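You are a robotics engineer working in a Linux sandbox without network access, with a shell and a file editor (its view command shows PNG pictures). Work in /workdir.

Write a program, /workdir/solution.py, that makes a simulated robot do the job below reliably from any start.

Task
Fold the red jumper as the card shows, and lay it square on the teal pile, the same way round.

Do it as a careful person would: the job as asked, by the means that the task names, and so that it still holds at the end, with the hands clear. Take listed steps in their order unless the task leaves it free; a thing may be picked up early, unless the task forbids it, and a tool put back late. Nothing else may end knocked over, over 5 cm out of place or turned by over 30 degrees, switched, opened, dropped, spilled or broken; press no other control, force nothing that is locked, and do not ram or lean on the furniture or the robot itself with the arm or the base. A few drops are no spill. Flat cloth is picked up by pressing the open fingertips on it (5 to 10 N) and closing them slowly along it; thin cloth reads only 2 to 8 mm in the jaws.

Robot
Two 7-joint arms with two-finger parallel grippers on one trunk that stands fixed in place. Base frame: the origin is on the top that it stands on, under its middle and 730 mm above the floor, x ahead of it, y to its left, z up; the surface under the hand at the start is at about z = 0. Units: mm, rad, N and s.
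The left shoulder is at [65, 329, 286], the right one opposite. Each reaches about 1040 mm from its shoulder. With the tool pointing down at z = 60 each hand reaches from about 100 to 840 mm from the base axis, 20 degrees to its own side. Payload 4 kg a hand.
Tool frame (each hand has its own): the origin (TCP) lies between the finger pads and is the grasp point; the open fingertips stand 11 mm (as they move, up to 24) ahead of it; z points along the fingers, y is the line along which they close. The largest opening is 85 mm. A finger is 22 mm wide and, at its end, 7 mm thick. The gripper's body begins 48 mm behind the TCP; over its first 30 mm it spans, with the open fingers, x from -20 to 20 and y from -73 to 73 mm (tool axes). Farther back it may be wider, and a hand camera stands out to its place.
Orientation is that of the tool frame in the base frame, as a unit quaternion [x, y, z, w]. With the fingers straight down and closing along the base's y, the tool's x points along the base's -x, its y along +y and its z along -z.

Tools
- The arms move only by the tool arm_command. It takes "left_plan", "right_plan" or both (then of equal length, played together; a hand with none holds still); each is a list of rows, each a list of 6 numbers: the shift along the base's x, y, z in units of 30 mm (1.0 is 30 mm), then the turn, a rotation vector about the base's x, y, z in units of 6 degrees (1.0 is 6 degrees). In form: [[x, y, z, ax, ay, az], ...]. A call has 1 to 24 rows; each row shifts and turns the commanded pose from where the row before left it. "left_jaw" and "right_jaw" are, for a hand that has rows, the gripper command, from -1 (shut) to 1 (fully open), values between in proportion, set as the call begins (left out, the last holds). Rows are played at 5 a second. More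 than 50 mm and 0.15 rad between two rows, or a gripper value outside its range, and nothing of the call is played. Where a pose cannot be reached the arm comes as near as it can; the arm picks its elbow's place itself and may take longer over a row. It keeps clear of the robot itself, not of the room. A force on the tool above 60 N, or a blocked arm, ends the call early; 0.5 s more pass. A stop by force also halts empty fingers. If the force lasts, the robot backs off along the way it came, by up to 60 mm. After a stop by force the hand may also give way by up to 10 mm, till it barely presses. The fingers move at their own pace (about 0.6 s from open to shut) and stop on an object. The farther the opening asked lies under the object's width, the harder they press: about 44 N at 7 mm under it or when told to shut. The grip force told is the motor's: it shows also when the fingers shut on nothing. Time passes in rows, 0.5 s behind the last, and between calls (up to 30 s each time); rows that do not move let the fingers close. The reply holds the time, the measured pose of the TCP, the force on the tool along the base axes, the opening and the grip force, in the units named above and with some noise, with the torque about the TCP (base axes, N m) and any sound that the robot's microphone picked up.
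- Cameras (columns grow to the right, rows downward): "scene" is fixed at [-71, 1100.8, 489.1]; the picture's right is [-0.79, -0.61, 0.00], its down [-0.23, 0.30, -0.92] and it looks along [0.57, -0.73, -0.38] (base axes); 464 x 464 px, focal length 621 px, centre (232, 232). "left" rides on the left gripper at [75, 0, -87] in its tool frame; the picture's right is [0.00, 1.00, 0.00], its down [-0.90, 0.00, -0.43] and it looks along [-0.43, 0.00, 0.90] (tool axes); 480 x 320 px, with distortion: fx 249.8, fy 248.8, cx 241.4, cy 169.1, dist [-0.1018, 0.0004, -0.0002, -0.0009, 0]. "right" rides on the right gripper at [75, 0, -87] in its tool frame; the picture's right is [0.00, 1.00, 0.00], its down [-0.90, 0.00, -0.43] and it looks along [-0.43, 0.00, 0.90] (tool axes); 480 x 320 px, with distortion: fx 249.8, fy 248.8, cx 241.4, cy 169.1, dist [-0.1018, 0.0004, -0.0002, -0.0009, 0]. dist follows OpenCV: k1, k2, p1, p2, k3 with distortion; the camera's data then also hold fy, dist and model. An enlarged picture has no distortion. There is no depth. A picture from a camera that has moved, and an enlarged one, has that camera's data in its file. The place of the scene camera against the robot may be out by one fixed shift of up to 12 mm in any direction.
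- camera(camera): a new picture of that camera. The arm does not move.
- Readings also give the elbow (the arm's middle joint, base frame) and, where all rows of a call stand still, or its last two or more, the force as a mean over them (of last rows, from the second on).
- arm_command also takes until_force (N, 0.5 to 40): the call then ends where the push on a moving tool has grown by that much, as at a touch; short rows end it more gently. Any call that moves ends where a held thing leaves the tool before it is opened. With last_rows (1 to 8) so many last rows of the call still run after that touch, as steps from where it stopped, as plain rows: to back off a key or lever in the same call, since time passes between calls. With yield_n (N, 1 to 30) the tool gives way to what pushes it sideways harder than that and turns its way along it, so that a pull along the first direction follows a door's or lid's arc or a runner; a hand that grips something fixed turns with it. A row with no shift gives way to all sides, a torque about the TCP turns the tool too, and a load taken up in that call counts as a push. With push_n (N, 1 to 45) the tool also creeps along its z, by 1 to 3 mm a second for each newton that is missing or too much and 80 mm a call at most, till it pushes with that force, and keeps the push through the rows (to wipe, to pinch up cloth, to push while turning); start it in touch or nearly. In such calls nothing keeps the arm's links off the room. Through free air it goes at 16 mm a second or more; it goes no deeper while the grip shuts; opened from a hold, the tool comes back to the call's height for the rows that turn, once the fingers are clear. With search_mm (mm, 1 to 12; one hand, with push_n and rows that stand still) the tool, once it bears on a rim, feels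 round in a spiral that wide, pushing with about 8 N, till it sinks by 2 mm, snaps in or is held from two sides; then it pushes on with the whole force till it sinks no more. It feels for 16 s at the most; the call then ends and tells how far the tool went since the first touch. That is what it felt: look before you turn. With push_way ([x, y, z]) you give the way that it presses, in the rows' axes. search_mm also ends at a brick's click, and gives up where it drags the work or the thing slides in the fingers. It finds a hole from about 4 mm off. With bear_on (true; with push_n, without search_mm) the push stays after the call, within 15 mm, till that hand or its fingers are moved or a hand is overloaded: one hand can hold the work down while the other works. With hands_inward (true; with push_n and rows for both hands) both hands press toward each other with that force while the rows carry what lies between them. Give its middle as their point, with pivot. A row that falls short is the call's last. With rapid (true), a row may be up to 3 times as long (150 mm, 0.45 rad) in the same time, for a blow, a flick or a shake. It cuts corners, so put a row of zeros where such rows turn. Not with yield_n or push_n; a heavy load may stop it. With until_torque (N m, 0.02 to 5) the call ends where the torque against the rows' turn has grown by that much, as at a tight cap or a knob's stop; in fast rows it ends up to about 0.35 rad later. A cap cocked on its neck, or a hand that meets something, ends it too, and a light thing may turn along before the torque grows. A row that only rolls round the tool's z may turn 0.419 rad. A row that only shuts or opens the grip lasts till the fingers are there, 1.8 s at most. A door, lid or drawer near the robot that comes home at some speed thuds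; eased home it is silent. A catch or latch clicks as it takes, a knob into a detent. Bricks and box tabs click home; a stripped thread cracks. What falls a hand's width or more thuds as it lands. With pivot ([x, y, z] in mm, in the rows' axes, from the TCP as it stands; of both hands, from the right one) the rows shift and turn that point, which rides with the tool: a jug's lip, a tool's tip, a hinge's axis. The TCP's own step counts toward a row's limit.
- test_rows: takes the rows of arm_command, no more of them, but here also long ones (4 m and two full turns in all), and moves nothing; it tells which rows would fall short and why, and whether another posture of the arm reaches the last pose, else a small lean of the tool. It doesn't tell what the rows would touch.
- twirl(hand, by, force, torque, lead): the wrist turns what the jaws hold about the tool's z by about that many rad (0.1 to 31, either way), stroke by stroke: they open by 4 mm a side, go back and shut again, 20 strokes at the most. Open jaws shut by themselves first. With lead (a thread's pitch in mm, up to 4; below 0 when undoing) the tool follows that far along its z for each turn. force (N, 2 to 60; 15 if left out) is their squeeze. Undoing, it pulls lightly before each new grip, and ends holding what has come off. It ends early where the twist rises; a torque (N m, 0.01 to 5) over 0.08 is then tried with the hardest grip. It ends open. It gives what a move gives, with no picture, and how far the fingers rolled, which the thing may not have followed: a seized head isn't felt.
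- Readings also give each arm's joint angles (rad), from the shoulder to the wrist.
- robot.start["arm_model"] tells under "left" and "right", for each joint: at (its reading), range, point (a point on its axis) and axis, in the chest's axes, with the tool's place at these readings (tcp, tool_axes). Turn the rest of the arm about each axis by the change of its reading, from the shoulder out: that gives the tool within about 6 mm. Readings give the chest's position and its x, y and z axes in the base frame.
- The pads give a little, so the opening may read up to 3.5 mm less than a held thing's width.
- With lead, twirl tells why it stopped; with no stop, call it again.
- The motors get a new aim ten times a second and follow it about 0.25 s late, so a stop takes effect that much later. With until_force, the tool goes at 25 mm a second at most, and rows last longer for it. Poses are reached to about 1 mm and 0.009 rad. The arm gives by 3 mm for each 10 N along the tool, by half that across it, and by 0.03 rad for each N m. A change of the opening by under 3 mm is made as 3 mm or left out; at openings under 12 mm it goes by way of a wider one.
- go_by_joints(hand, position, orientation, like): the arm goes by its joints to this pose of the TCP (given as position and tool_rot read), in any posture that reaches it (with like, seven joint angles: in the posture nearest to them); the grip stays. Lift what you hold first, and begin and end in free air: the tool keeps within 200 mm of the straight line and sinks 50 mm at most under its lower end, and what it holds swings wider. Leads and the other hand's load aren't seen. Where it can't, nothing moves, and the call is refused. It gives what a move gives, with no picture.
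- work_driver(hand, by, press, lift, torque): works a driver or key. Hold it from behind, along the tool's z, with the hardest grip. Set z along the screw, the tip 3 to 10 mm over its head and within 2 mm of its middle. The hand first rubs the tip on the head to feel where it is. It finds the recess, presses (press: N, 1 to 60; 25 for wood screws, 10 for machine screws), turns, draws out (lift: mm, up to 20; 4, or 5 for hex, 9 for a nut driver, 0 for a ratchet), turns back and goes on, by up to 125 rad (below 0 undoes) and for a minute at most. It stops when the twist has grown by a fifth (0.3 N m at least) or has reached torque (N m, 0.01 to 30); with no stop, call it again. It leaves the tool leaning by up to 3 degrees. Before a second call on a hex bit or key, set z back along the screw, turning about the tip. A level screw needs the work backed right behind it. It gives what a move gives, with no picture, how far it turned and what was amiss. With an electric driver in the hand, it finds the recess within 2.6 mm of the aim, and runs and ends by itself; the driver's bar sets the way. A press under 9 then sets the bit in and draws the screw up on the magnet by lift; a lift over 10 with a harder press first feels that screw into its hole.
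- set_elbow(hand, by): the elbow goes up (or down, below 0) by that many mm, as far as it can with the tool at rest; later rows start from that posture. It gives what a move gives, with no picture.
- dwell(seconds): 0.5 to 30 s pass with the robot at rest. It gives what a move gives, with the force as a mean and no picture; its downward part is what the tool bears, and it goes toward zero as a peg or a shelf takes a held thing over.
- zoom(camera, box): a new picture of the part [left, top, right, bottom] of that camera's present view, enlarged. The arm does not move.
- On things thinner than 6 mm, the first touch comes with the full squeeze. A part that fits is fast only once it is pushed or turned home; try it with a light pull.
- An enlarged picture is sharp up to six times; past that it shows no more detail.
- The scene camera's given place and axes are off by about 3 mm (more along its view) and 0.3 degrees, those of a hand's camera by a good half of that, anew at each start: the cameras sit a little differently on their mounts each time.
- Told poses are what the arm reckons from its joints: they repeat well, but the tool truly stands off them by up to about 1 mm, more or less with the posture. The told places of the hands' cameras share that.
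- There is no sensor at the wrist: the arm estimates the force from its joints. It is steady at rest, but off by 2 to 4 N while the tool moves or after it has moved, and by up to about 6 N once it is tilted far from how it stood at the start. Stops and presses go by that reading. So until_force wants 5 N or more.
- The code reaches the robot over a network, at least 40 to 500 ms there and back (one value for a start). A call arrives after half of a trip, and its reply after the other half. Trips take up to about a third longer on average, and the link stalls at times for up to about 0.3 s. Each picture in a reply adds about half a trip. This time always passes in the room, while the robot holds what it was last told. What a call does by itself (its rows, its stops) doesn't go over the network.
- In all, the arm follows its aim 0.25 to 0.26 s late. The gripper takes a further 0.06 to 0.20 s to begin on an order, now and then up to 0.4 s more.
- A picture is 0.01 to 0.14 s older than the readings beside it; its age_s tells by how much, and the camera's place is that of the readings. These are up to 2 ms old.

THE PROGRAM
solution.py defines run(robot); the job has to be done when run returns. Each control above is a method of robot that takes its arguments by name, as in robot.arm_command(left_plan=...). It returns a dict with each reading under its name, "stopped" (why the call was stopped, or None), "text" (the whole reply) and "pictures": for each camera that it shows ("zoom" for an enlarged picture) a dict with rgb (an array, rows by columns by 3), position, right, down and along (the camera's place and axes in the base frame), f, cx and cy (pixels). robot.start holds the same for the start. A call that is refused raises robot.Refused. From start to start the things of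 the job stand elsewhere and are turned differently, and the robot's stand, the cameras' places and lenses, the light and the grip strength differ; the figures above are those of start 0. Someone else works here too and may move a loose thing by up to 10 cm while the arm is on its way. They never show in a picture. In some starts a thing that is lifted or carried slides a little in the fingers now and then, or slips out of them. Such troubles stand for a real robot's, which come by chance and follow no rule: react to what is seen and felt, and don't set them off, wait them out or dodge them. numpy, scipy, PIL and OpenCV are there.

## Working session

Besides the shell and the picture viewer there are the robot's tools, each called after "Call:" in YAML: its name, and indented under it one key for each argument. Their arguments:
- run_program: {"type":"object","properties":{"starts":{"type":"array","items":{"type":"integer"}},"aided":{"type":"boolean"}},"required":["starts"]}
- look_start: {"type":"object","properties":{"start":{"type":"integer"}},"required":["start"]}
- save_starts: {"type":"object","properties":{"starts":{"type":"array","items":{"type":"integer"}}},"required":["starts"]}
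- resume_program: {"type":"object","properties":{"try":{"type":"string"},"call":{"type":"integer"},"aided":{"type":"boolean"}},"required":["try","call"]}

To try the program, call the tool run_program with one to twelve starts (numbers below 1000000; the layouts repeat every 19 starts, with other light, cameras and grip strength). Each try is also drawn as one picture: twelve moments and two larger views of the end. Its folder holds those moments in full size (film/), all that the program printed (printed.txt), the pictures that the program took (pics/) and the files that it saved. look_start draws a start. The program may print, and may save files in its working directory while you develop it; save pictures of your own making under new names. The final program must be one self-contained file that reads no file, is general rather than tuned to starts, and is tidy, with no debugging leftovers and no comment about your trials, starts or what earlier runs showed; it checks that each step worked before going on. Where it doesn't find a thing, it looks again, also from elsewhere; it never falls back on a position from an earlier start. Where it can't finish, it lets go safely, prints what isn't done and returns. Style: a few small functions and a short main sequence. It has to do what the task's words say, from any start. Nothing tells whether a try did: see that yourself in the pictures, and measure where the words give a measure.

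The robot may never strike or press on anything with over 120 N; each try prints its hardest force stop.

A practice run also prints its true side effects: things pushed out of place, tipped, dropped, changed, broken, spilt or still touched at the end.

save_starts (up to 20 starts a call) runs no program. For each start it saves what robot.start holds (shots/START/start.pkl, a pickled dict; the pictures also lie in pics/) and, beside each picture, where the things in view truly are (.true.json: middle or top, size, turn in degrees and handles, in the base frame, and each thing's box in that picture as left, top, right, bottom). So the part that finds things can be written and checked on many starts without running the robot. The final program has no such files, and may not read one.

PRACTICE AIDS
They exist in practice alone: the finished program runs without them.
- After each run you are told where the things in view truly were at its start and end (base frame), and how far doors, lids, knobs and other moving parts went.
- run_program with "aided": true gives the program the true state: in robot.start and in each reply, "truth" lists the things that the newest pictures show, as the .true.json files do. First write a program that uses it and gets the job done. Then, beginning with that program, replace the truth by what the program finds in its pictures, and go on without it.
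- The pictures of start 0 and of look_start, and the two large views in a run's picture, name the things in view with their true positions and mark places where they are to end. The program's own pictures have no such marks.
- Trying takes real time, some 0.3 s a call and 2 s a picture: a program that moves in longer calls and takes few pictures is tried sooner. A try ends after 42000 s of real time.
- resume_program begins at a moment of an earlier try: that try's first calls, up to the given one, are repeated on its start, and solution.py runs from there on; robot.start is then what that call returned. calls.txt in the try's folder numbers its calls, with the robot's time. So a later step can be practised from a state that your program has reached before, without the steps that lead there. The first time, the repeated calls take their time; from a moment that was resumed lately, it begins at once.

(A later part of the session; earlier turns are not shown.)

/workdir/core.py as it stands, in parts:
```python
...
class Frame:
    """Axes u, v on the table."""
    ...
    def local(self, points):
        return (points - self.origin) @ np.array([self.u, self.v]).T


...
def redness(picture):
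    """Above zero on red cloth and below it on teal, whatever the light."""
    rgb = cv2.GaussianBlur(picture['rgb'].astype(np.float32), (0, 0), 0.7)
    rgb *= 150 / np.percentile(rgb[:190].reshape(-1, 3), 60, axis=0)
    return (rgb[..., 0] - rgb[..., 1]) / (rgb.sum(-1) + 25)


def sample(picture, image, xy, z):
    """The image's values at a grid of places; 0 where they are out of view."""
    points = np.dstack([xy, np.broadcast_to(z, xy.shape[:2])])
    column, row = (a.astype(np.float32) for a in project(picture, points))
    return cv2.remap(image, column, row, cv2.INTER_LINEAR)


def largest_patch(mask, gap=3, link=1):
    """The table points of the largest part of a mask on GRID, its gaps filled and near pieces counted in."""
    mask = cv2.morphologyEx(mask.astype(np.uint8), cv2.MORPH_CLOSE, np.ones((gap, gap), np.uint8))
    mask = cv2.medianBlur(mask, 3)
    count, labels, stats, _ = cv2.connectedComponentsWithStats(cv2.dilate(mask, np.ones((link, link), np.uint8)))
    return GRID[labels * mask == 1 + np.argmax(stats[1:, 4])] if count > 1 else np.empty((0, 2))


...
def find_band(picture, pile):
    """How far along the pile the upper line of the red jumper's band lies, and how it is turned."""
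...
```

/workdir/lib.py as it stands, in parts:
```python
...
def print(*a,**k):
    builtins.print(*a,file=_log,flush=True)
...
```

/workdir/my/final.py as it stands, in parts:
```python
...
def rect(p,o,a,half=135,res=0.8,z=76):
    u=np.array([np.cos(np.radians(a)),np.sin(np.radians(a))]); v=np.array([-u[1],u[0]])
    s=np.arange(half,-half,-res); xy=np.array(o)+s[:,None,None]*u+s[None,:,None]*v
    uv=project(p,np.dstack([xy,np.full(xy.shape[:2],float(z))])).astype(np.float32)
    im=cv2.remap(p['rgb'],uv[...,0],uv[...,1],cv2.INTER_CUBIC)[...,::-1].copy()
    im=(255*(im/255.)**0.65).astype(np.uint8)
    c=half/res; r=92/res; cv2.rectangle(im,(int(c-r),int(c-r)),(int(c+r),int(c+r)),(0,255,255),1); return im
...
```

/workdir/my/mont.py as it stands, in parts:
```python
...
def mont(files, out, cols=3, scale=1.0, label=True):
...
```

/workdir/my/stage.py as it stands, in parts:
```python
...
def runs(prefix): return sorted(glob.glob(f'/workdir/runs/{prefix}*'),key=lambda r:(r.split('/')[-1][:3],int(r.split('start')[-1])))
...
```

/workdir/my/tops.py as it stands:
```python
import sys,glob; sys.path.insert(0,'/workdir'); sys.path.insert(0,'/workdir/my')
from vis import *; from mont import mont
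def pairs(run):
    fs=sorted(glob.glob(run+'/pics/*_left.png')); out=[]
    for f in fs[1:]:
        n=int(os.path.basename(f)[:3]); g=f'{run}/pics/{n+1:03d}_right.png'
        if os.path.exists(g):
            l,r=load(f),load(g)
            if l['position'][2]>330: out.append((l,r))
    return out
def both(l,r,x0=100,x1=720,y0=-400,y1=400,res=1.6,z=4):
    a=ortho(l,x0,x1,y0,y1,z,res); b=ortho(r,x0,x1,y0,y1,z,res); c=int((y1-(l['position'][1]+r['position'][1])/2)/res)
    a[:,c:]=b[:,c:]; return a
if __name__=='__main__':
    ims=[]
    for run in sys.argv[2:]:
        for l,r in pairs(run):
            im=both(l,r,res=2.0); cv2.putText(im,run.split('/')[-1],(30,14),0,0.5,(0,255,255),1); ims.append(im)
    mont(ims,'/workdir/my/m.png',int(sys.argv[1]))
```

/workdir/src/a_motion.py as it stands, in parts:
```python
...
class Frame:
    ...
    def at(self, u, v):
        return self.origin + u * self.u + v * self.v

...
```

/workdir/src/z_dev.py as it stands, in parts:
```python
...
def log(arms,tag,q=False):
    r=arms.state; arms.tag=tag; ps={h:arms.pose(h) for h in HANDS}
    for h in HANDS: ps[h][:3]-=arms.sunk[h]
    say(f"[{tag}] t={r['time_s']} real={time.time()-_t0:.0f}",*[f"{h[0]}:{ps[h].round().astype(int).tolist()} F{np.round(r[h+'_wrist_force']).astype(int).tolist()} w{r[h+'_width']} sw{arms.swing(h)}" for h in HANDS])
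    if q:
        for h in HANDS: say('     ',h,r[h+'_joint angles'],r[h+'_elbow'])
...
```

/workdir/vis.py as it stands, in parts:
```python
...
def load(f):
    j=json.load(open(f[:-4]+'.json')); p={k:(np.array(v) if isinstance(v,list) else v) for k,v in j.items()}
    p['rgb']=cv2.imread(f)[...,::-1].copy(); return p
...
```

```bash
cd /workdir; cat my/looks.py; cat runs/034_start900/log.txt | grep -v '^      \|elbow' | cut -c1-170 | head -70; ls runs/034_start881/pics | head -50
```

```text
"""looks.py cols prefix "starts" idx... : top views of look pairs, centred on the look line. env BOX=(x0,x1,dy0,dy1) RES"""
import sys,glob,re; sys.path.insert(0,'/workdir'); sys.path.insert(0,'/workdir/my')
from tops import *
from stage import runs,pairs
if __name__=='__main__':
    ims=[]; box=eval(os.environ.get('BOX','(150,720,-400,400)')); res=float(os.environ.get('RES',1.7)); only=sys.argv[3].split()
    for run in runs(sys.argv[2]):
        s=run.split('start')[-1]
        if only and s not in only: continue
        ps=pairs(run)
        for i in sys.argv[4:]:
            i=int(i)
            if i>=len(ps) or -i>len(ps): continue
            l,r=ps[i]; y=(l['position'][1]+r['position'][1])/2
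            im=both(l,r,box[0],box[1],round(y)+box[2],round(y)+box[3],res=res,z=float(os.environ.get('Z',6))); im=(255*(im/255.)**0.7).astype(np.uint8)
            cv2.putText(im,f'{s} #{i}',(30,14),0,0.5,(255,0,0),1); ims.append(im)
    mont(ims,'/workdir/my/m.png',int(sys.argv[1]))
variant {'lead': 3, 'end': 285, 'taut': 2.6, 'drop': 0, 'comb': 20, 'land': 24, 'bite': 36, 'apart': 66, 'corner': 16, 'lag': 11, 'down': -111, 'more': 0, 'roll': -45, 'o
[heap] t=32.7 real=20 l:[383, 171, 180, 90, 6, 0] F[-2, 0, 2] w40.3 sw4 r:[382, -50, 180, -90, 0, 0] F[0, 0, 1] w40.3 sw-29
    tips [350.6 149.1] [434.   -2.9]
[down] t=58.9 real=100 l:[359, 153, 3, -91, 0, 0] F[-1, 1, 9] w30.2 sw-12 r:[444, 2, 3, -38, 0, 0] F[2, 1, 6] w29.9 sw-18
[shut] t=60.8 real=150 l:[359, 153, 4, -91, 0, 0] F[-4, 1, 9] w3.6 sw-12 r:[444, 2, 3, -38, 0, 0] F[1, 0, 6] w5.0 sw-18
    truth centre=[357, 73, 23] own_corners=[[361, 173, 7], [454, -5, 3], [386, 34, 9], [302, 60, 3]] neck=[417, 107, 2] top_z=84 0.19
[slack] t=69.4 real=351 l:[146, 332, 325, 90, -23, 0] F[1, 0, 0] w3.2 sw22 r:[146, -283, 325, 90, -23, 0] F[1, 1, 0] w4.7 sw20
[up 1.0 1.4] t=71.8 real=436 l:[145, 360, 325, 90, -22, 0] F[0, -2, 0] w3.2 sw26 r:[146, -310, 325, 90, -22, 0] F[-1, 2, -2] w4.7 sw25
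[up 1.0 2.3] t=74.3 real=489 l:[146, 360, 325, 90, -23, 0] F[-1, -2, -1] w3.2 sw25 r:[147, -325, 325, 90, -22, 0] F[0, 4, -2] w4.7 sw27
[up 1.0 2.6] t=76.7 real=541 l:[146, 360, 325, 90, -23, 0] F[-1, -3, -2] w3.2 sw25 r:[146, -339, 325, 90, -22, 0] F[0, 4, -2] w4.7 sw30
[up 1.0 4.6] t=79.2 real=597 l:[146, 360, 324, 90, -22, 0] F[-1, -6, -1] w3.2 sw25 r:[145, -355, 325, 90, -22, 0] F[0, 6, -2] w4.7 sw32
[drawn] t=93.2 real=997 l:[325, 337, 12, 70, 0, 7] F[-1, -1, 2] w3.2 sw-15 r:[324, -324, 12, 110, 0, -4] F[2, 0, 0] w4.7 sw-15
[look] t=131.2 real=1216 l:[231, 120, 380, 87, 0, 6] F[-1, 1, 0] w40.7 sw1 r:[231, -140, 380, -90, 0, -6] F[0, -1, -2] w40.3 sw1
    truth centre=[261, -2, 6] own_corners=[[305, 322, 18], [351, -323, 2], [210, -158, 2], [219, 150, 1]] neck=[167, -3, 2] top_z=26 0.6
    hem [153.3 104. ] [151.3 -76. ] 316.7
[down] t=141.7 real=1237 l:[137, 104, 0, -90, 1, 3] F[-2, 0, 8] w33.8 sw10 r:[134, -75, 1, -68, 2, 2] F[0, -2, 4] w34.6 sw0
[shut] t=143.7 real=1289 l:[153, 104, 2, -90, 3, 2] F[-4, 2, 7] w3.2 sw9 r:[152, -74, 2, -68, 4, 2] F[1, 1, 8] w3.6 sw-2
[flipped] t=161.2 real=1702 l:[492, 106, 8, -90, 3, 0] F[-1, 0, -1] w3.2 sw-28 r:[492, -81, 9, -90, 1, 0] F[0, 0, 0] w3.6 sw-30
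[look] t=185.9 real=1790 l:[231, 119, 380, 87, 1, 6] F[0, 2, 0] w40.3 sw1 r:[231, -140, 380, -90, 1, -6] F[2, 0, 0] w40.3 sw1
    truth centre=[344, -8, 4] own_corners=[[310, 309, 17], [352, -324, 2], [232, -165, 3], [229, 139, 1]] neck=[182, -13, 2] top_z=26 0.9
    spread fault 3.0 220:120/-120 280:247/-294 340:329/-339 ends 180 546
[heap] t=190.4 real=1795 l:[305, 109, 180, 90, 0, 0] F[1, 1, 0] w40.3 sw1 r:[305, -110, 180, -90, 0, 0] F[1, 1, -1] w40.3 sw1
    tips [328.9 218.3] [ 323.5 -218.3]
[heap] t=192.9 real=1798 l:[330, 248, 180, 90, 0, 0] F[-2, 1, -1] w40.3 sw0 r:[324, -247, 180, -90, 0, 0] F[0, 0, -2] w40.3 sw0
    tips [320.6 325.7] [ 336.  -343.9]
[heap] t=194.9 real=1801 l:[320, 356, 180, 90, 0, 0] F[-1, 1, -1] w40.3 sw0 r:[336, -375, 180, -90, 0, 1] F[0, 2, -1] w40.3 sw-1
    tips [317.5 327.3] [ 336. -344.]
[down] t=215.1 real=1856 l:[318, 327, 3, 90, 0, 10] F[-2, -1, 10] w30.2 sw-24 r:[336, -343, 5, 90, 1, -16] F[-1, 1, 3] w29.5 sw-19
[shut] t=220.6 real=1955 l:[318, 327, 4, 90, 0, 9] F[-2, 2, 4] w6.8 sw-31 r:[336, -343, 6, 90, 2, -15] F[-1, 2, 2] w4.0 sw-31
    truth centre=[345, -8, 4] own_corners=[[316, 312, 10], [345, -329, 1], [232, -165, 2], [229, 139, 1]] neck=[182, -13, 2] top_z=25 0.89
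[slack] t=225.4 real=2055 l:[147, 333, 325, 90, -22, 0] F[0, 0, -2] w6.5 sw-40 r:[146, -282, 325, 90, -22, 0] F[0, 0, -1] w4.0 sw-39
[up 0.2 -0.1] t=228.6 real=2156 l:[146, 359, 325, 90, -23, 0] F[0, -1, 1] w6.5 sw-34 r:[145, -310, 325, 90, -23, 0] F[0, 0, 0] w4.0 sw-34
[up 0.2 -0.2] t=231.0 real=2199 l:[146, 360, 325, 90, -22, 0] F[-1, 0, 0] w6.5 sw-35 r:[146, -325, 325, 90, -23, 0] F[-1, 1, 0] w4.0 sw-31
[up 0.2 -0.2] t=233.4 real=2245 l:[145, 360, 325, 90, -22, 0] F[-1, 0, -1] w6.5 sw-35 r:[145, -340, 325, 90, -23, 0] F[1, 1, -1] w4.0 sw-29
[up 0.2 -0.1] t=235.8 real=2299 l:[147, 359, 325, 90, -23, 0] F[-2, 1, 0] w6.5 sw-34 r:[146, -355, 325, 90, -22, 0] F[0, 2, -2] w4.0 sw-27
   REFUSED go_by_joints it found no way there; nothing moved
   REFUSED go_by_joints it found no way there; nothing moved
[drawn] t=249.2 real=2571 l:[326, 337, 12, 70, 0, 7] F[1, 1, -1] w6.1 sw66 r:[324, -332, 12, 110, 0, -6] F[0, 0, 0] w4.0 sw8
[look] t=281.3 real=2633 l:[230, 120, 380, 87, 0, 6] F[0, 2, -1] w40.3 sw1 r:[230, -140, 381, -90, 0, -6] F[0, 2, -1] w40.0 sw0
    truth centre=[232, 0, 6] own_corners=[[312, 326, 18], [329, -322, 3], [163, -148, 4], [174, 157, 4]] neck=[130, 5, 13] top_z=31 0.59
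    hem [141.3 106. ] [ 155.3 -118. ] 278.7
[down] t=292.3 real=2649 l:[125, 105, 2, -90, 2, 3] F[-1, 3, 10] w34.6 sw8 r:[140, -117, 3, -73, 2, -5] F[2, -2, 15] w35.3 sw0
[shut] t=293.9 real=2681 l:[140, 105, 4, -90, 3, 3] F[-4, -1, 14] w3.2 sw7 r:[155, -117, 5, -72, 4, -5] F[-3, 0, 12] w3.6 sw-3
[flipped] t=309.5 real=3041 l:[468, 118, 9, -90, 1, 1] F[1, 0, 0] w2.9 sw-28 r:[468, -111, 9, -90, 0, 0] F[1, 0, 1] w3.6 sw-32
[look] t=335.6 real=3138 l:[231, 120, 380, 87, 0, 6] F[0, 0, 0] w40.0 sw1 r:[230, -140, 381, -90, 0, -6] F[1, 2, 0] w40.3 sw1
    truth centre=[370, 3, 8] own_corners=[[308, 305, 18], [333, -320, 3], [328, -148, 18], [350, 142, 10]] neck=[330, -13, 10] top_z=30 0.56
    spread fault inf 280:-263/-309 340:299/-243 ends 272 516
[heap] t=340.2 real=3143 l:[348, 124, 180, 90, 1, 0] F[-1, 2, 0] w40.0 sw1 r:[346, -94, 180, -90, 1, 0] F[0, 1, -1] w40.3 sw1
    tips [324.1 233.6] [ 344.8 -201.9]
[heap] t=342.8 real=3145 l:[325, 264, 180, 90, 0, 0] F[-2, 2, -1] w40.0 sw1 r:[347, -232, 179, -90, 0, 0] F[-1, 2, -1] w40.3 sw0
    tips [321.3 318.6] [ 313.  -325.7]
[heap] t=344.6 real=3148 l:[321, 349, 180, 90, 0, 0] F[0, 0, -1] w40.0 sw0 r:[313, -356, 180, -90, 0, 0] F[1, -1, 0] w40.3 sw1
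    tips [320.2 318.6] [ 313.6 -325.3]
[down] t=366.4 real=3202 l:[321, 319, 3, 90, 0, 8] F[-3, 1, 5] w29.9 sw-31 r:[315, -325, 3, 90, 0, -9] F[0, 0, 4] w29.5 sw-52
[shut] t=368.3 real=3250 l:[321, 318, 3, 90, 0, 8] F[0, -1, 3] w6.5 sw-30 r:[314, -325, 4, 90, 0, -9] F[-1, 0, 2] w4.0 sw-51
    truth centre=[371, 3, 8] own_corners=[[319, 305, 5], [317, -322, 1], [328, -148, 18], [350, 143, 10]] neck=[330, -13, 10] top_z=30 0.54
[slack] t=374.0 real=3383 l:[146, 333, 325, 90, -23, 0] F[-1, -1, -2] w6.5 sw-39 r:[147, -284, 325, 90, -22, 0] F[1, 1, -1] w4.0 sw-43
[up 1.1 0.3] t=376.5 real=3464 l:[146, 360, 324, 90, -22, 0] F[-1, -1, 0] w6.5 sw-34 r:[146, -310, 325, 90, -22, 0] F[1, 2, -1] w4.0 sw-38
[up 1.1 0.4] t=378.9 real=3502 l:[146, 360, 325, 90, -22, 0] F[-2, -2, -1] w6.5 sw-34 r:[146, -326, 325, 90, -22, 0] F[1, 1, -1] w4.0 sw-36
[up 1.1 0.0] t=381.3 real=3536 l:[146, 360, 325, 90, -23, 0] F[-2, 0, 0] w6.5 sw-34 r:[146, -339, 325, 90, -23, 0] F[2, 2, 0] w4.0 sw-32
[up 1.1 0.1] t=383.8 real=3569 l:[146, 360, 325, 90, -22, 0] F[-2, 0, -1] w6.5 sw-34 r:[146, -355, 325, 90, -22, 0] F[1, 2, 0] w4.0 sw-31
   REFUSED go_by_joints it found no way there; nothing moved
   REFUSED go_by_joints it found no way there; nothing moved
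[drawn] t=396.5 real=3774 l:[325, 337, 12, 70, 0, 7] F[-2, 2, -1] w6.1 sw67 r:[326, -332, 13, 110, 0, -6] F[1, 1, 0] w4.0 sw8
[look] t=427.9 real=3812 l:[232, 121, 379, 87, 0, 6] F[-1, 1, 0] w39.6 sw0 r:[231, -140, 380, -90, 0, -6] F[0, 0, 1] w40.3 sw0
    truth centre=[229, 11, 9] own_corners=[[309, 327, 16], [332, -324, 3], [178, -139, 3], [192, 171, 5]] neck=[139, 11, 16] top_z=34 0.44
<run_path>.Trouble: the corners of the hem were not found
[look] t=435.7 real=3818 l:[231, 121, 380, 87, 0, 6] F[0, 1, 0] w39.6 sw0 r:[231, -141, 380, -90, 0, -6] F[0, 1, -1] w40.3 sw1
    truth centre=[229, 11, 9] own_corners=[[309, 327, 16], [332, -324, 3], [178, -139, 3], [192, 171, 5]] neck=[139, 11, 16] top_z=34 0.44
    spread fault inf 160:158/-121 220:220/-203 280:273/-265 340:-307/-335 ends 116 334
000_left.json
000_left.png
000_right.json
000_right.png
000_scene.json
000_scene.png
001_scene.json
001_scene.png
009_scene.json
009_scene.png
011_left.json
011_left.png
012_scene.json
012_scene.png
018_left.json
018_left.png
019_right.json
019_right.png
080_left.json
080_left.png
081_right.json
081_right.png
115_left.json
115_left.png
116_right.json
116_right.png
118_scene.json
118_scene.png
120_left.json
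120_left.png
121_right.json
121_right.png
124_left.json
124_left.png
125_right.json
125_right.png
128_left.json
128_left.png
129_right.json
129_right.png
131_left.json
131_left.png
132_right.json
132_right.png
180_left.json
180_left.png
181_right.json
181_right.png
215_left.json
215_left.png
```

```bash
cd /workdir; BOX="(80,640,-420,420)" RES=2 python3 my/looks.py 2 034 "881 900" 0 1 2 3
```

```text
(no output)
```

View /workdir/my/m.png

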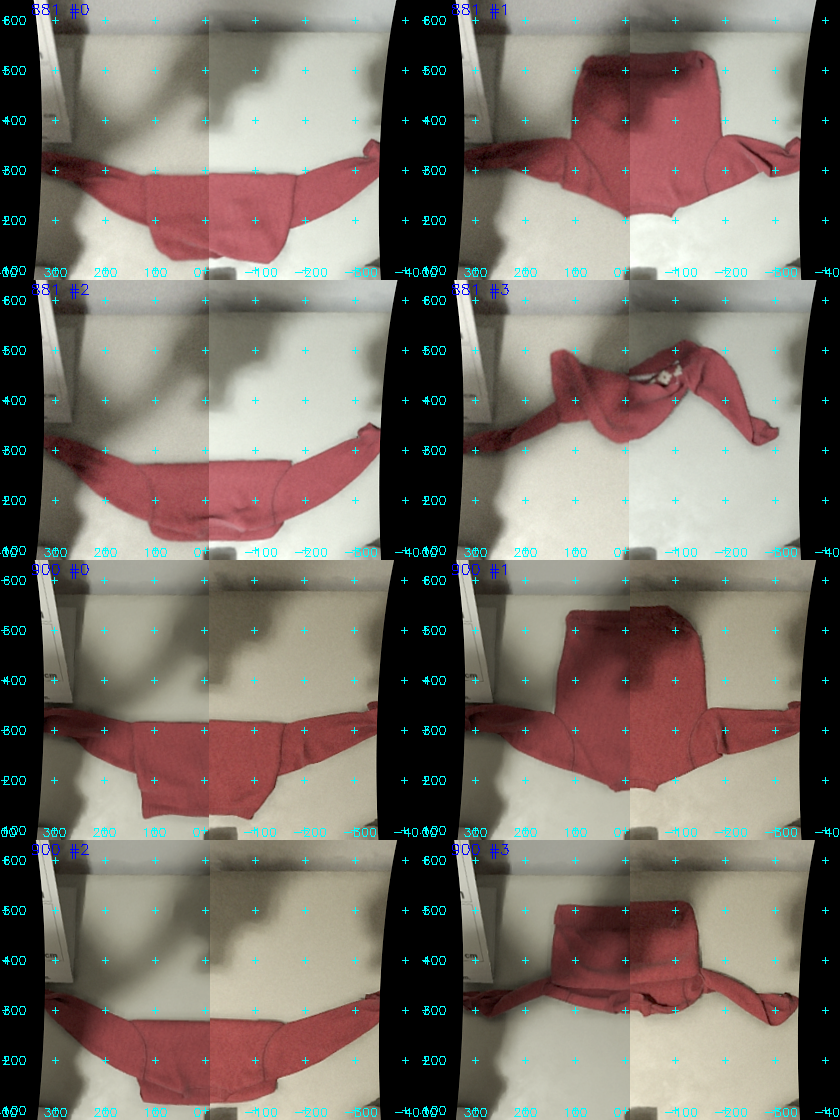

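```bash
cd /workdir; cat my/final.py; ls my; grep -h 'RESULT\|band\|press\]\|drew' runs/034_start{876,909,885,892,880}/log.txt | cut -c1-170
```

```text
"""final.py cols prefix "starts" : end views in the pile's frame (top view + oblique)"""
import sys,glob,re; sys.path.insert(0,'/workdir'); sys.path.insert(0,'/workdir/my')
from tops import *
from stage import runs
def rect(p,o,a,half=135,res=0.8,z=76):
    u=np.array([np.cos(np.radians(a)),np.sin(np.radians(a))]); v=np.array([-u[1],u[0]])
    s=np.arange(half,-half,-res); xy=np.array(o)+s[:,None,None]*u+s[None,:,None]*v
    uv=project(p,np.dstack([xy,np.full(xy.shape[:2],float(z))])).astype(np.float32)
    im=cv2.remap(p['rgb'],uv[...,0],uv[...,1],cv2.INTER_CUBIC)[...,::-1].copy()
    im=(255*(im/255.)**0.65).astype(np.uint8)
    c=half/res; r=92/res; cv2.rectangle(im,(int(c-r),int(c-r)),(int(c+r),int(c+r)),(0,255,255),1); return im
if __name__=='__main__':
    ims=[]; only=sys.argv[3].split()
    for run in runs(sys.argv[2]):
        s=run.split('start')[-1]
        if only and s not in only: continue
        m=re.findall(r'RESULT.* pile (\S+) (\S+) (\S+)',open(run+'/log.txt').read())
        if not m: continue
        x,y,a=map(float,m[-1]); fs=sorted(glob.glob(run+'/pics/*_left.png'))
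        im=rect(load(fs[-2]),(x,y),a); cv2.putText(im,s,(4,14),0,0.5,(255,0,0),1); H=im.shape[0]
        ob=cv2.imread(fs[-1])[:300,70:410]; ob=(255*(ob/255.)**0.65).astype(np.uint8); ob=cv2.resize(ob,(H,H))
        ims.append(np.hstack([im,ob]))
    mont(ims,'/workdir/my/m.png',int(sys.argv[1]))
band.py
drift.py
dry.py
ed.py
ends.py
ends2.py
final.py
gath.py
heaps.py
last.py
lifted.py
looks.py
m.png
m1.png
m2.png
mont.py
necks.py
packets.py
scenes.py
scenes0.png
scenes1.png
sleeves.py
spreads.py
stage.py
t_perc.py
table.py
tealend.py
tops.py
trouble.py
RESULT u -93 62 v -81 85 box [-93.4 -88.1] [63.8 91.5] neck [56.5 16.4] z70.0 top 98.0 cz 69.0 pile 272.0 422.0 -25
RESULT u -71 88 v -83 95 box [-73.8 -88.1] [98.  98.2] neck [99.2 33.7] z47.0 top 99.0 cz 69.0 pile 272.0 422.0 -25
    band 24 9 moved 0
RESULT u -77 87 v -82 94 box [-78.9 -86.9] [95.4 96.6] neck [97.4 32.8] z49.0 top 92.0 cz 67.0 pile 272.0 422.0 -25
RESULT u -87 76 v -74 79 box [-91.6 -89.8] [79.  84.6] neck [ 65.6 -11.3] z63.0 top 98.0 cz 69.0 pile 322.0 452.0 2
RESULT u -77 82 v -87 81 box [-77.9 -92.2] [88.9 86.5] neck [ 88.1 -26.1] z55.0 top 99.0 cz 69.0 pile 322.0 452.0 2
    band 9 -1 moved 0
RESULT u -81 82 v -86 77 box [-81.5 -92. ] [86.9 82.6] neck [ 86.1 -27. ] z56.0 top 95.0 cz 67.0 pile 322.0 452.0 2
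RESULT u -105 58 v -81 73 box [-107.1  -86.1] [60.5 78. ] neck [ 46.3 -10.4] z57.0 top 101.0 cz 70.0 pile 334.0 391.0 -2
RESULT u -103 58 v -82 74 box [-107.1  -86.1] [62. 80.] neck [52.2 -6.2] z58.0 top 99.0 cz 70.0 pile 334.0 391.0 -2
    band -27 2 moved 1
[press] t=304.5 real=2827 l:[332, 391, 47, 0, -6, 0] F[-2, 1, 12] w85.5 sw-1 r:[424, -42, 154, 45, 0, 0] F[0, 0, -1] w28.1 sw10
[drew] t=306.0 real=2884 l:[373, 390, 45, -2, -6, 0] F[-4, 1, 10] w86.7 sw0 r:[424, -42, 154, 45, 0, 0] F[0, 0, -1] w28.1 sw10
RESULT u -77 83 v -81 75 box [-78.1 -85.6] [92. 84.] neck [85.3 -7.9] z59.0 top 97.0 cz 69.0 pile 334.0 391.0 -2
    band 7 1 moved 20
[press] t=314.4 real=2959 l:[367, 390, 47, -1, -6, 1] F[-2, 0, 10] w85.5 sw-1 r:[424, -42, 154, 45, 0, 0] F[0, 0, -1] w28.1 sw10
[drew] t=315.5 real=2997 l:[390, 389, 46, -2, -6, 0] F[-4, 1, 7] w86.1 sw-1 r:[424, -42, 154, 45, 0, 0] F[0, 0, -1] w28.1 sw10
RESULT u -61 99 v -80 78 box [-61.4 -85. ] [106.2  86.8] neck [102.3  -9.2] z57.0 top 97.0 cz 69.0 pile 334.0 391.0 -2
    band 25 -1 moved 33
[press] t=324.0 real=3053 l:[384, 390, 47, -4, -6, 1] F[-2, 1, 9] w85.5 sw-3 r:[424, -42, 154, 45, 0, 0] F[0, 0, -1] w28.1 sw10
[drew] t=324.9 real=3081 l:[393, 389, 46, -2, -6, 0] F[-3, 1, 6] w86.1 sw-3 r:[424, -42, 154, 45, 0, 0] F[0, 0, 0] w28.1 sw10
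RESULT u -64 99 v -78 78 box [-64.6 -82.2] [105.9  83. ] neck [103.3  -8.2] z58.0 top 93.0 cz 67.0 pile 334.0 391.0 -2
RESULT u -90 67 v -88 88 box [ -91.8 -101.1] [69.9 94.4] neck [64.  15.2] z55.0 top 96.0 cz 68.0 pile 286.0 399.0 -7
RESULT u -81 82 v -90 90 box [ -83.1 -102.6] [88.1 92.9] neck [87.4 13.1] z53.0 top 93.0 cz 67.0 pile 286.0 399.0 -7
    band 7 7 moved 0
[press] t=343.5 real=3249 l:[317, 394, 46, -1, -6, 0] F[-1, -2, 8] w85.6 sw-5 r:[379, -34, 155, 45, 0, 0] F[-1, -2, 0] w28.1 sw11
[drew] t=344.6 real=3280 l:[326, 393, 46, -7, -6, 1] F[-3, 1, 6] w85.6 sw-5 r:[379, -34, 155, 45, 0, 0] F[-1, -1, 0] w28.1 sw11
RESULT u -80 85 v -90 90 box [ -81.8 -103.1] [89.8 94.4] neck [89.4 13.3] z52.0 top 93.0 cz 67.0 pile 286.0 399.0 -7
    band 9 4 moved 0
RESULT u -83 84 v -90 90 box [ -84.1 -102.9] [89.5 94.4] neck [89.4 13.3] z52.0 top 87.0 cz 65.0 pile 286.0 399.0 -7
RESULT u -103 58 v -67 85 box [-105.5  -79.5] [62.1 90.2] neck [55.2 -0.5] z65.0 top 99.0 cz 69.0 pile 327.0 273.0 23
RESULT u -97 66 v -70 87 box [-100.4  -80. ] [71.5 92. ] neck [69.8  2.9] z55.0 top 97.0 cz 68.0 pile 327.0 273.0 23
    band -8 3 moved 0
[press] t=313.4 real=2843 l:[342, 279, 47, 26, -5, -2] F[3, -2, 12] w86.1 sw6 r:[427, -159, 154, 45, 0, 0] F[-1, 0, 1] w28.0 sw9
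[drew] t=314.7 real=2893 l:[365, 290, 45, 24, -6, -3] F[-4, -3, 10] w85.1 sw8 r:[427, -159, 154, 45, 0, 0] F[-1, 0, 1] w28.0 sw9
RESULT u -90 76 v -69 86 box [-93.3 -81.4] [81.2 94.6] neck [81.9  3.1] z53.0 top 97.0 cz 68.0 pile 327.0 273.0 23
    band 6 2 moved 0
[press] t=322.0 real=2968 l:[356, 285, 46, 25, -6, -2] F[-2, -1, 9] w85.6 sw8 r:[427, -159, 154, 45, 0, 0] F[-1, 0, 1] w28.0 sw9
[drew] t=322.9 real=2998 l:[365, 289, 45, 23, -6, -3] F[-5, -2, 9] w85.6 sw9 r:[427, -159, 154, 45, 0, 0] F[-1, 0, 1] w28.0 sw9
RESULT u -88 79 v -69 87 box [-92.1 -80.6] [84.9 95.6] neck [84.5  4.2] z53.0 top 97.0 cz 68.0 pile 327.0 273.0 23
    band 8 2 moved 0
RESULT u -91 79 v -70 87 box [-93.3 -77.7] [83.1 93.8] neck [84.   5.5] z53.0 top 94.0 cz 66.0 pile 327.0 273.0 23
```

```bash
cd /workdir; cat > my/pilestages.py <<'E'
"""pilestages.py prefix "starts": all look-downs after placing, one row a start"""
import sys,glob,re,json; sys.path.insert(0,'/workdir'); sys.path.insert(0,'/workdir/my')
from tops import *
from stage import runs
from final import rect
rows=[]; only=sys.argv[2].split(); N=int(os.environ.get('N',4)); res=float(os.environ.get('RES',0.85))
for run in runs(sys.argv[1]):
    s=run.split('start')[-1]
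    if only and s not in only: continue
    m=re.findall(r'RESULT.* pile (\S+) (\S+) (\S+)',open(run+'/log.txt').read())
    if not m: continue
    x,y,a=map(float,m[-1]); fs=sorted(glob.glob(run+'/pics/*_left.png'))[-1-len(m):-1]
    if len(fs)>N: fs=fs[:N-1]+fs[-1:]
    ims=[rect(load(f),(x,y),a,half=125,res=res) for f in fs]
    ims+=[ims[0]*0]*(N-len(ims))
    cv2.putText(ims[0],s,(4,14),0,0.5,(255,0,0),1); rows.append(np.hstack(ims))
cv2.imwrite('/workdir/my/m.png',np.vstack(rows))
E
python3 my/pilestages.py 034 "876 909 885 892 880"
```

```text
(no output)
```

View /workdir/my/m.png

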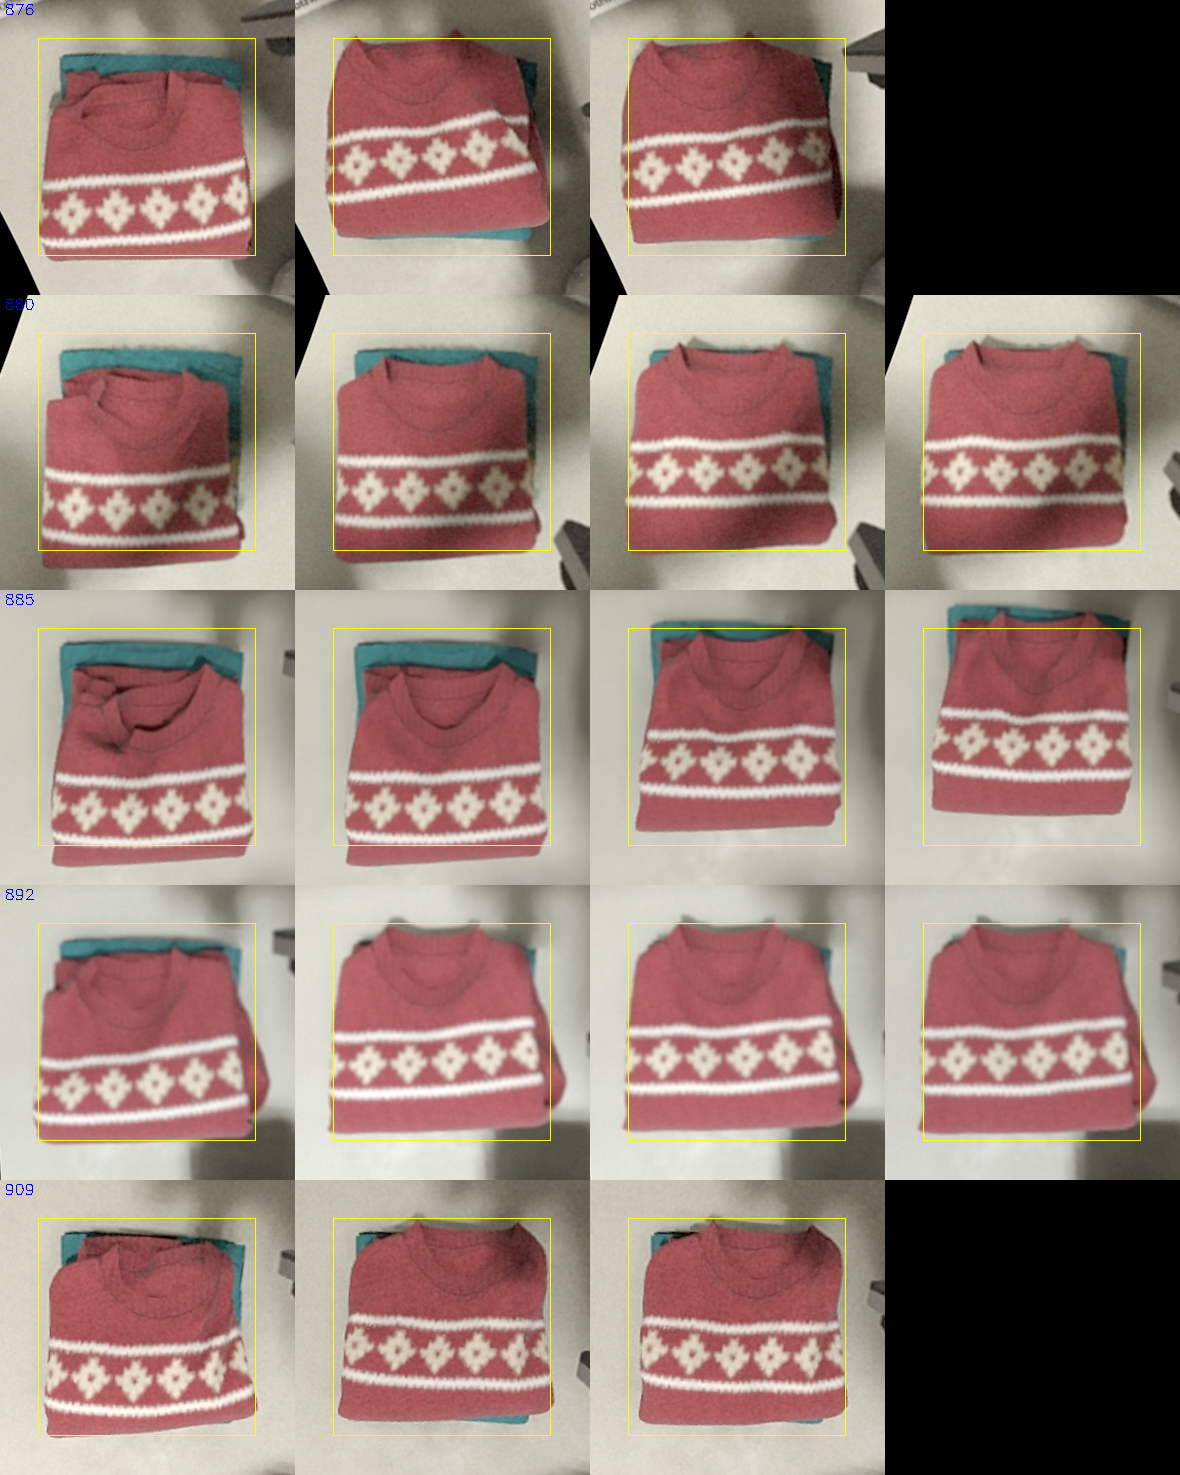

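```bash
cd /workdir
cat my/tops.py | head -40; for r in 028 029 030 031 034; do echo $r $(grep -h RESULT runs/${r}_*/log.txt | grep -c neck); done
```

```text
import sys,glob; sys.path.insert(0,'/workdir'); sys.path.insert(0,'/workdir/my')
from vis import *; from mont import mont
def pairs(run):
    fs=sorted(glob.glob(run+'/pics/*_left.png')); out=[]
    for f in fs[1:]:
        n=int(os.path.basename(f)[:3]); g=f'{run}/pics/{n+1:03d}_right.png'
        if os.path.exists(g):
            l,r=load(f),load(g)
            if l['position'][2]>330: out.append((l,r))
    return out
def both(l,r,x0=100,x1=720,y0=-400,y1=400,res=1.6,z=4):
    a=ortho(l,x0,x1,y0,y1,z,res); b=ortho(r,x0,x1,y0,y1,z,res); c=int((y1-(l['position'][1]+r['position'][1])/2)/res)
    a[:,c:]=b[:,c:]; return a
if __name__=='__main__':
    ims=[]
    for run in sys.argv[2:]:
        for l,r in pairs(run):
            im=both(l,r,res=2.0); cv2.putText(im,run.split('/')[-1],(30,14),0,0.5,(0,255,255),1); ims.append(im)
    mont(ims,'/workdir/my/m.png',int(sys.argv[1]))
028 21
029 46
030 31
031 46
034 37
```

```bash
cd /workdir; cat > my/collar.py <<'E'
import sys,glob,re,pickle; sys.path.insert(0,'/workdir'); sys.path.insert(0,'/workdir/my')
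from tops import *
from stage import runs
import core as c
def data():
    out=[]
    for pre in ('029','030','031','034'):
        for run in runs(pre):
            m=re.findall(r'RESULT u (\S+) (\S+) v (\S+) (\S+) .*neck \[ *(\S+) +(\S+) *\] z(\S+) .* pile (\S+) (\S+) (\S+)',open(run+'/log.txt').read())
            if not m: continue
            fs=sorted(glob.glob(run+'/pics/*_left.png'))[-1-len(m):-1]
            for i,(f,r) in enumerate(zip(fs,m)):
                r=list(map(float,r)); out.append((run.split('/')[-1],i,load(f),c.Frame(r[7:9],r[9]),r[4:6],r))
    return out
def find_collar(picture,pile):
    points=pile.local(c.largest_patch(c.sample(picture,c.redness(picture),c.GRID,62)>c.RED,3))
    vs=np.arange(-110,111,2)
    top=np.array([points[abs(points[:,1]-v)<2,0].max(initial=-99) for v in vs])
    top=np.maximum(top,top.max()-25)
    t=lambda v: np.interp(v,vs,top)
    mids=np.arange(-44,45)
    score=sum(np.clip(t(mids+k*44)-(t(mids+k*28)+t(mids+k*60))/2,-5,10) for k in (-1,1))
    return mids[score.argmax()],score.max()
if __name__=='__main__':
    for name,i,p,pile,neck,r in data():
        if i==0: continue
        v,s=find_collar(p,pile); line,skew=c.find_band(p,pile)
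        print(name,i,'neck',neck,'found',v,round(s),'line',round(line),round(skew),'<<<' if abs(v-neck[1])>7 else '')
E
python3 my/collar.py
```

```text
029_start495 1 neck [71.5, -10.1] found -24 6 line -3 5 <<<
029_start495 2 neck [76.5, -10.1] found -8 13 line 4 6 
029_start495 3 neck [77.1, -9.3] found -6 11 line 3 5 
029_start496 1 neck [65.3, 12.5] found -44 0 line -12 8 <<<
029_start496 2 neck [82.3, 11.4] found -44 0 line 5 4 <<<
029_start496 3 neck [81.5, 13.3] found -44 0 line 3 6 <<<
029_start500 1 neck [82.4, 3.8] found 4 16 line 2 1 
029_start500 2 neck [86.0, 4.4] found 8 15 line 5 2 
029_start500 3 neck [84.7, 3.9] found 8 16 line 4 1 
029_start502 1 neck [61.4, -6.1] found 14 9 line -23 -2 <<<
029_start502 2 neck [87.1, -6.7] found -6 13 line 5 1 
029_start502 3 neck [85.8, -9.2] found -8 13 line 1 -1 
029_start503 1 neck [95.6, -13.7] found -8 14 line 19 7 
029_start503 2 neck [95.6, -13.7] found -12 15 line 17 7 
029_start504 1 neck [69.5, -5.8] found -4 13 line -15 3 
029_start504 2 neck [86.1, -6.1] found -4 17 line 4 2 
029_start504 3 neck [85.6, -5.3] found -4 17 line 4 2 
029_start513 1 neck [100.2, 12.3] found 14 9 line 26 -2 
029_start513 2 neck [99.1, 15.7] found 10 9 line 21 -2 
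029_start515 1 neck [70.0, 6.1] found -44 0 line -2 6 <<<
029_start515 2 neck [76.7, 5.8] found -44 0 line 1 5 <<<
029_start515 3 neck [77.6, 6.2] found -44 0 line 2 4 <<<
029_start515 4 neck [78.5, 6.7] found 6 16 line 1 3 
029_start518 1 neck [58.7, 2.7] found -29 10 line -14 -1 <<<
029_start518 2 neck [66.5, 1.0] found -29 10 line -4 -3 <<<
029_start518 3 neck [71.3, 2.5] found -28 10 line -1 -4 <<<
029_start518 4 neck [72.6, 3.1] found -30 10 line -1 -2 <<<
029_start522 1 neck [67.7, -22.5] found -17 17 line -6 6 
029_start522 2 neck [73.1, -20.3] found -16 17 line 1 5 
029_start522 3 neck [74.1, -20.5] found -14 15 line 1 4 
029_start522 4 neck [75.1, -20.6] found -17 18 line 1 4 
029_start527 1 neck [76.3, -6.4] found -6 15 line -8 -1 
029_start527 2 neck [84.7, -4.7] found -4 17 line 4 -1 
029_start527 3 neck [84.7, -4.7] found -4 18 line 4 -1 
029_start527 4 neck [85.5, -4.2] found -6 20 line 3 1 
030_start533 1 neck [76.4, 10.1] found 16 11 line -5 -3 
030_start533 2 neck [82.2, 9.5] found 20 10 line 2 -2 <<<
030_start533 3 neck [85.0, 9.9] found 22 11 line 4 -2 <<<
030_start533 4 neck [84.4, 9.1] found 14 11 line 2 -2 
030_start537 1 neck [44.2, -17.3] found 8 12 line -31 -1 <<<
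030_start537 2 neck [74.0, -11.1] found 10 10 line 2 2 <<<
030_start537 3 neck [76.3, -10.8] found 2 11 line 4 2 <<<
030_start537 4 neck [73.7, -12.0] found 10 10 line 1 1 <<<
030_start541 1 neck [90.6, 11.6] found -16 6 line 13 8 <<<
030_start541 2 neck [88.8, 12.9] found -16 9 line 10 11 <<<
030_start552 1 neck [86.8, 12.9] found 16 11 line 7 8 
030_start552 2 neck [86.8, 12.9] found 12 13 line 5 8 
030_start563 1 neck [72.9, -0.6] found 0 12 line -9 1 
030_start563 2 neck [78.0, 0.3] found -44 0 line -2 2 <<<
030_start563 3 neck [81.7, 1.7] found -44 0 line 1 3 <<<
030_start563 4 neck [81.7, 1.7] found 2 16 line -1 2 
030_start564 1 neck [68.4, -3.5] found -8 13 line -12 6 
030_start564 2 neck [78.4, -5.6] found -4 18 line 3 3 
030_start564 3 neck [79.4, -6.6] found 0 15 line 3 2 
030_start564 4 neck [81.4, -5.6] found 0 16 line 3 3 
030_start568 1 neck [56.7, -27.9] found -28 13 line -25 0 
030_start568 2 neck [81.9, -25.0] found -23 17 line 4 1 
030_start568 3 neck [81.9, -25.0] found -22 16 line 5 1 
030_start568 4 neck [81.9, -25.0] found -22 17 line 3 1 
031_start570 1 neck [74.4, -1.6] found 4 14 line -5 6 
031_start570 2 neck [83.2, 0.0] found 4 16 line 6 6 
031_start570 3 neck [85.4, 0.4] found 2 16 line 7 5 
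031_start570 4 neck [84.2, -0.3] found 0 16 line 5 5 
031_start571 1 neck [82.1, 8.1] found 8 16 line 2 5 
031_start571 2 neck [84.2, 7.6] found 8 14 line 5 4 
031_start571 3 neck [87.2, 6.6] found 4 16 line 8 3 
031_start571 4 neck [86.4, 7.2] found 4 17 line 7 5 
031_start575 1 neck [79.5, 8.6] found -35 10 line -2 2 <<<
031_start575 2 neck [87.7, 7.8] found -37 10 line 9 1 <<<
031_start575 3 neck [87.7, 7.8] found -37 10 line 7 1 <<<
031_start579 1 neck [88.7, 14.4] found 14 9 line 6 1 
031_start579 2 neck [90.8, 15.0] found 16 13 line 10 3 
031_start579 3 neck [89.0, 16.3] found 16 13 line 8 3 
031_start580 1 neck [54.7, -6.0] found 8 14 line -32 0 <<<
031_start580 2 neck [83.8, -6.2] found -2 16 line 4 -2 
031_start580 3 neck [84.7, -5.7] found 0 15 line 4 -2 
031_start580 4 neck [85.6, -5.2] found 2 16 line 2 -1 <<<
031_start584 1 neck [54.7, 2.3] found 2 14 line -29 1 
031_start584 2 neck [86.7, 2.0] found 0 15 line 7 1 
031_start584 3 neck [85.8, 1.4] found 0 14 line 6 0 
031_start587 1 neck [46.9, 10.4] found -15 11 line -32 7 <<<
031_start587 2 neck [79.7, 13.3] found 12 10 line 6 3 
031_start587 3 neck [82.3, 12.3] found 14 12 line 6 3 
031_start587 4 neck [85.0, 11.4] found 12 15 line 6 4 
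031_start599 1 neck [49.7, -5.2] found 16 10 line -37 -1 <<<
031_start599 2 neck [91.0, -5.3] found -6 14 line 8 -4 
031_start599 3 neck [90.2, -5.9] found -6 14 line 5 -3 
031_start602 1 neck [58.3, 10.7] found -24 8 line -20 8 <<<
031_start602 2 neck [77.3, 9.6] found 8 16 line 2 6 
031_start602 3 neck [82.3, 8.5] found 12 16 line 5 6 
031_start602 4 neck [82.3, 8.5] found 12 15 line 3 6 
031_start603 1 neck [77.4, -0.4] found -2 14 line -4 3 
031_start603 2 neck [86.5, -1.8] found -4 16 line 7 2 
031_start603 3 neck [88.8, -1.6] found -2 16 line 9 1 
031_start603 4 neck [88.8, -1.6] found -2 16 line 8 2 
034_start876 1 neck [99.2, 33.7] found 32 20 line 24 10 
034_start876 2 neck [97.4, 32.8] found -44 0 line 18 8 <<<
034_start880 1 neck [69.8, 2.9] found 4 14 line -8 3 
034_start880 2 neck [81.9, 3.1] found 6 16 line 6 3 
034_start880 3 neck [84.5, 4.2] found 6 15 line 8 2 
034_start880 4 neck [84.0, 5.5] found 8 14 line 6 1 
034_start885 1 neck [52.2, -6.2] found -6 10 line -27 2 
034_start885 2 neck [85.3, -7.9] found -10 14 line 8 1 
034_start885 3 neck [102.3, -9.2] found -14 18 line 25 -1 
034_start885 4 neck [103.3, -8.2] found 10 9 line 23 -1 <<<
034_start889 1 neck [63.7, 11.1] found -16 8 line -16 5 <<<
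034_start889 2 neck [92.2, 11.2] found 12 18 line 14 5 
034_start889 3 neck [90.0, 11.5] found 12 14 line 10 4 
034_start892 1 neck [87.4, 13.1] found 10 12 line 6 7 
034_start892 2 neck [89.4, 13.3] found 10 13 line 9 4 
034_start892 3 neck [89.4, 13.3] found 9 14 line 8 4 
034_start896 1 neck [95.6, -2.8] found 0 16 line 13 -1 
034_start896 2 neck [95.2, -0.9] found -2 15 line 12 0 
034_start901 1 neck [71.3, -7.1] found -8 12 line -2 -5 
034_start901 2 neck [84.0, -3.9] found -2 15 line 10 -1 
034_start901 3 neck [83.6, -2.9] found -2 13 line 7 -1 
034_start905 1 neck [87.6, 2.9] found 1 14 line 7 1 
034_start905 2 neck [86.3, 3.5] found 0 15 line 5 1 
034_start907 1 neck [94.6, -0.1] found 4 17 line 10 0 
034_start907 2 neck [92.9, -1.2] found 8 15 line 6 0 <<<
034_start909 1 neck [88.1, -26.1] found -24 18 line 9 -1 
034_start909 2 neck [86.1, -27.0] found -24 15 line 7 -2 
```

```bash
cd /workdir; cat > my/collar2.py <<'E'
from collar import *
D=data(); acc=[]; ims=[]
s=np.arange(40,-140,-1.0); t=np.arange(90,-90,-1.0)
for name,i,p,pile,neck,r in D:
    if i==0: continue
    line,skew=c.find_band(p,pile)
    f=c.Frame(pile.at(*neck),pile.angle+skew)
    xy=f.origin+s[:,None,None]*f.u+t[None,:,None]*f.v
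    g=np.log(p['rgb'][...,0].astype(np.float32)+8)
    ridge=cv2.GaussianBlur(g,(0,0),2.0)-cv2.GaussianBlur(g,(0,0),0.7)
    a=c.sample(p,ridge,xy,68); acc.append(np.clip(a,-.04,.04))
    if i==1 and name[:3]=='034': ims.append(np.clip(128-a*2500,0,255).astype(np.uint8))
ims.append(np.clip(128-np.mean(acc,0)*9000,0,255).astype(np.uint8))
ims=[cv2.cvtColor(cv2.resize(i,None,fx=1.6,fy=1.6),cv2.COLOR_GRAY2BGR) for i in ims]
mont(ims,'/workdir/my/m.png',4)
E
cd my; python3 collar2.py
```

```text
(no output)
```

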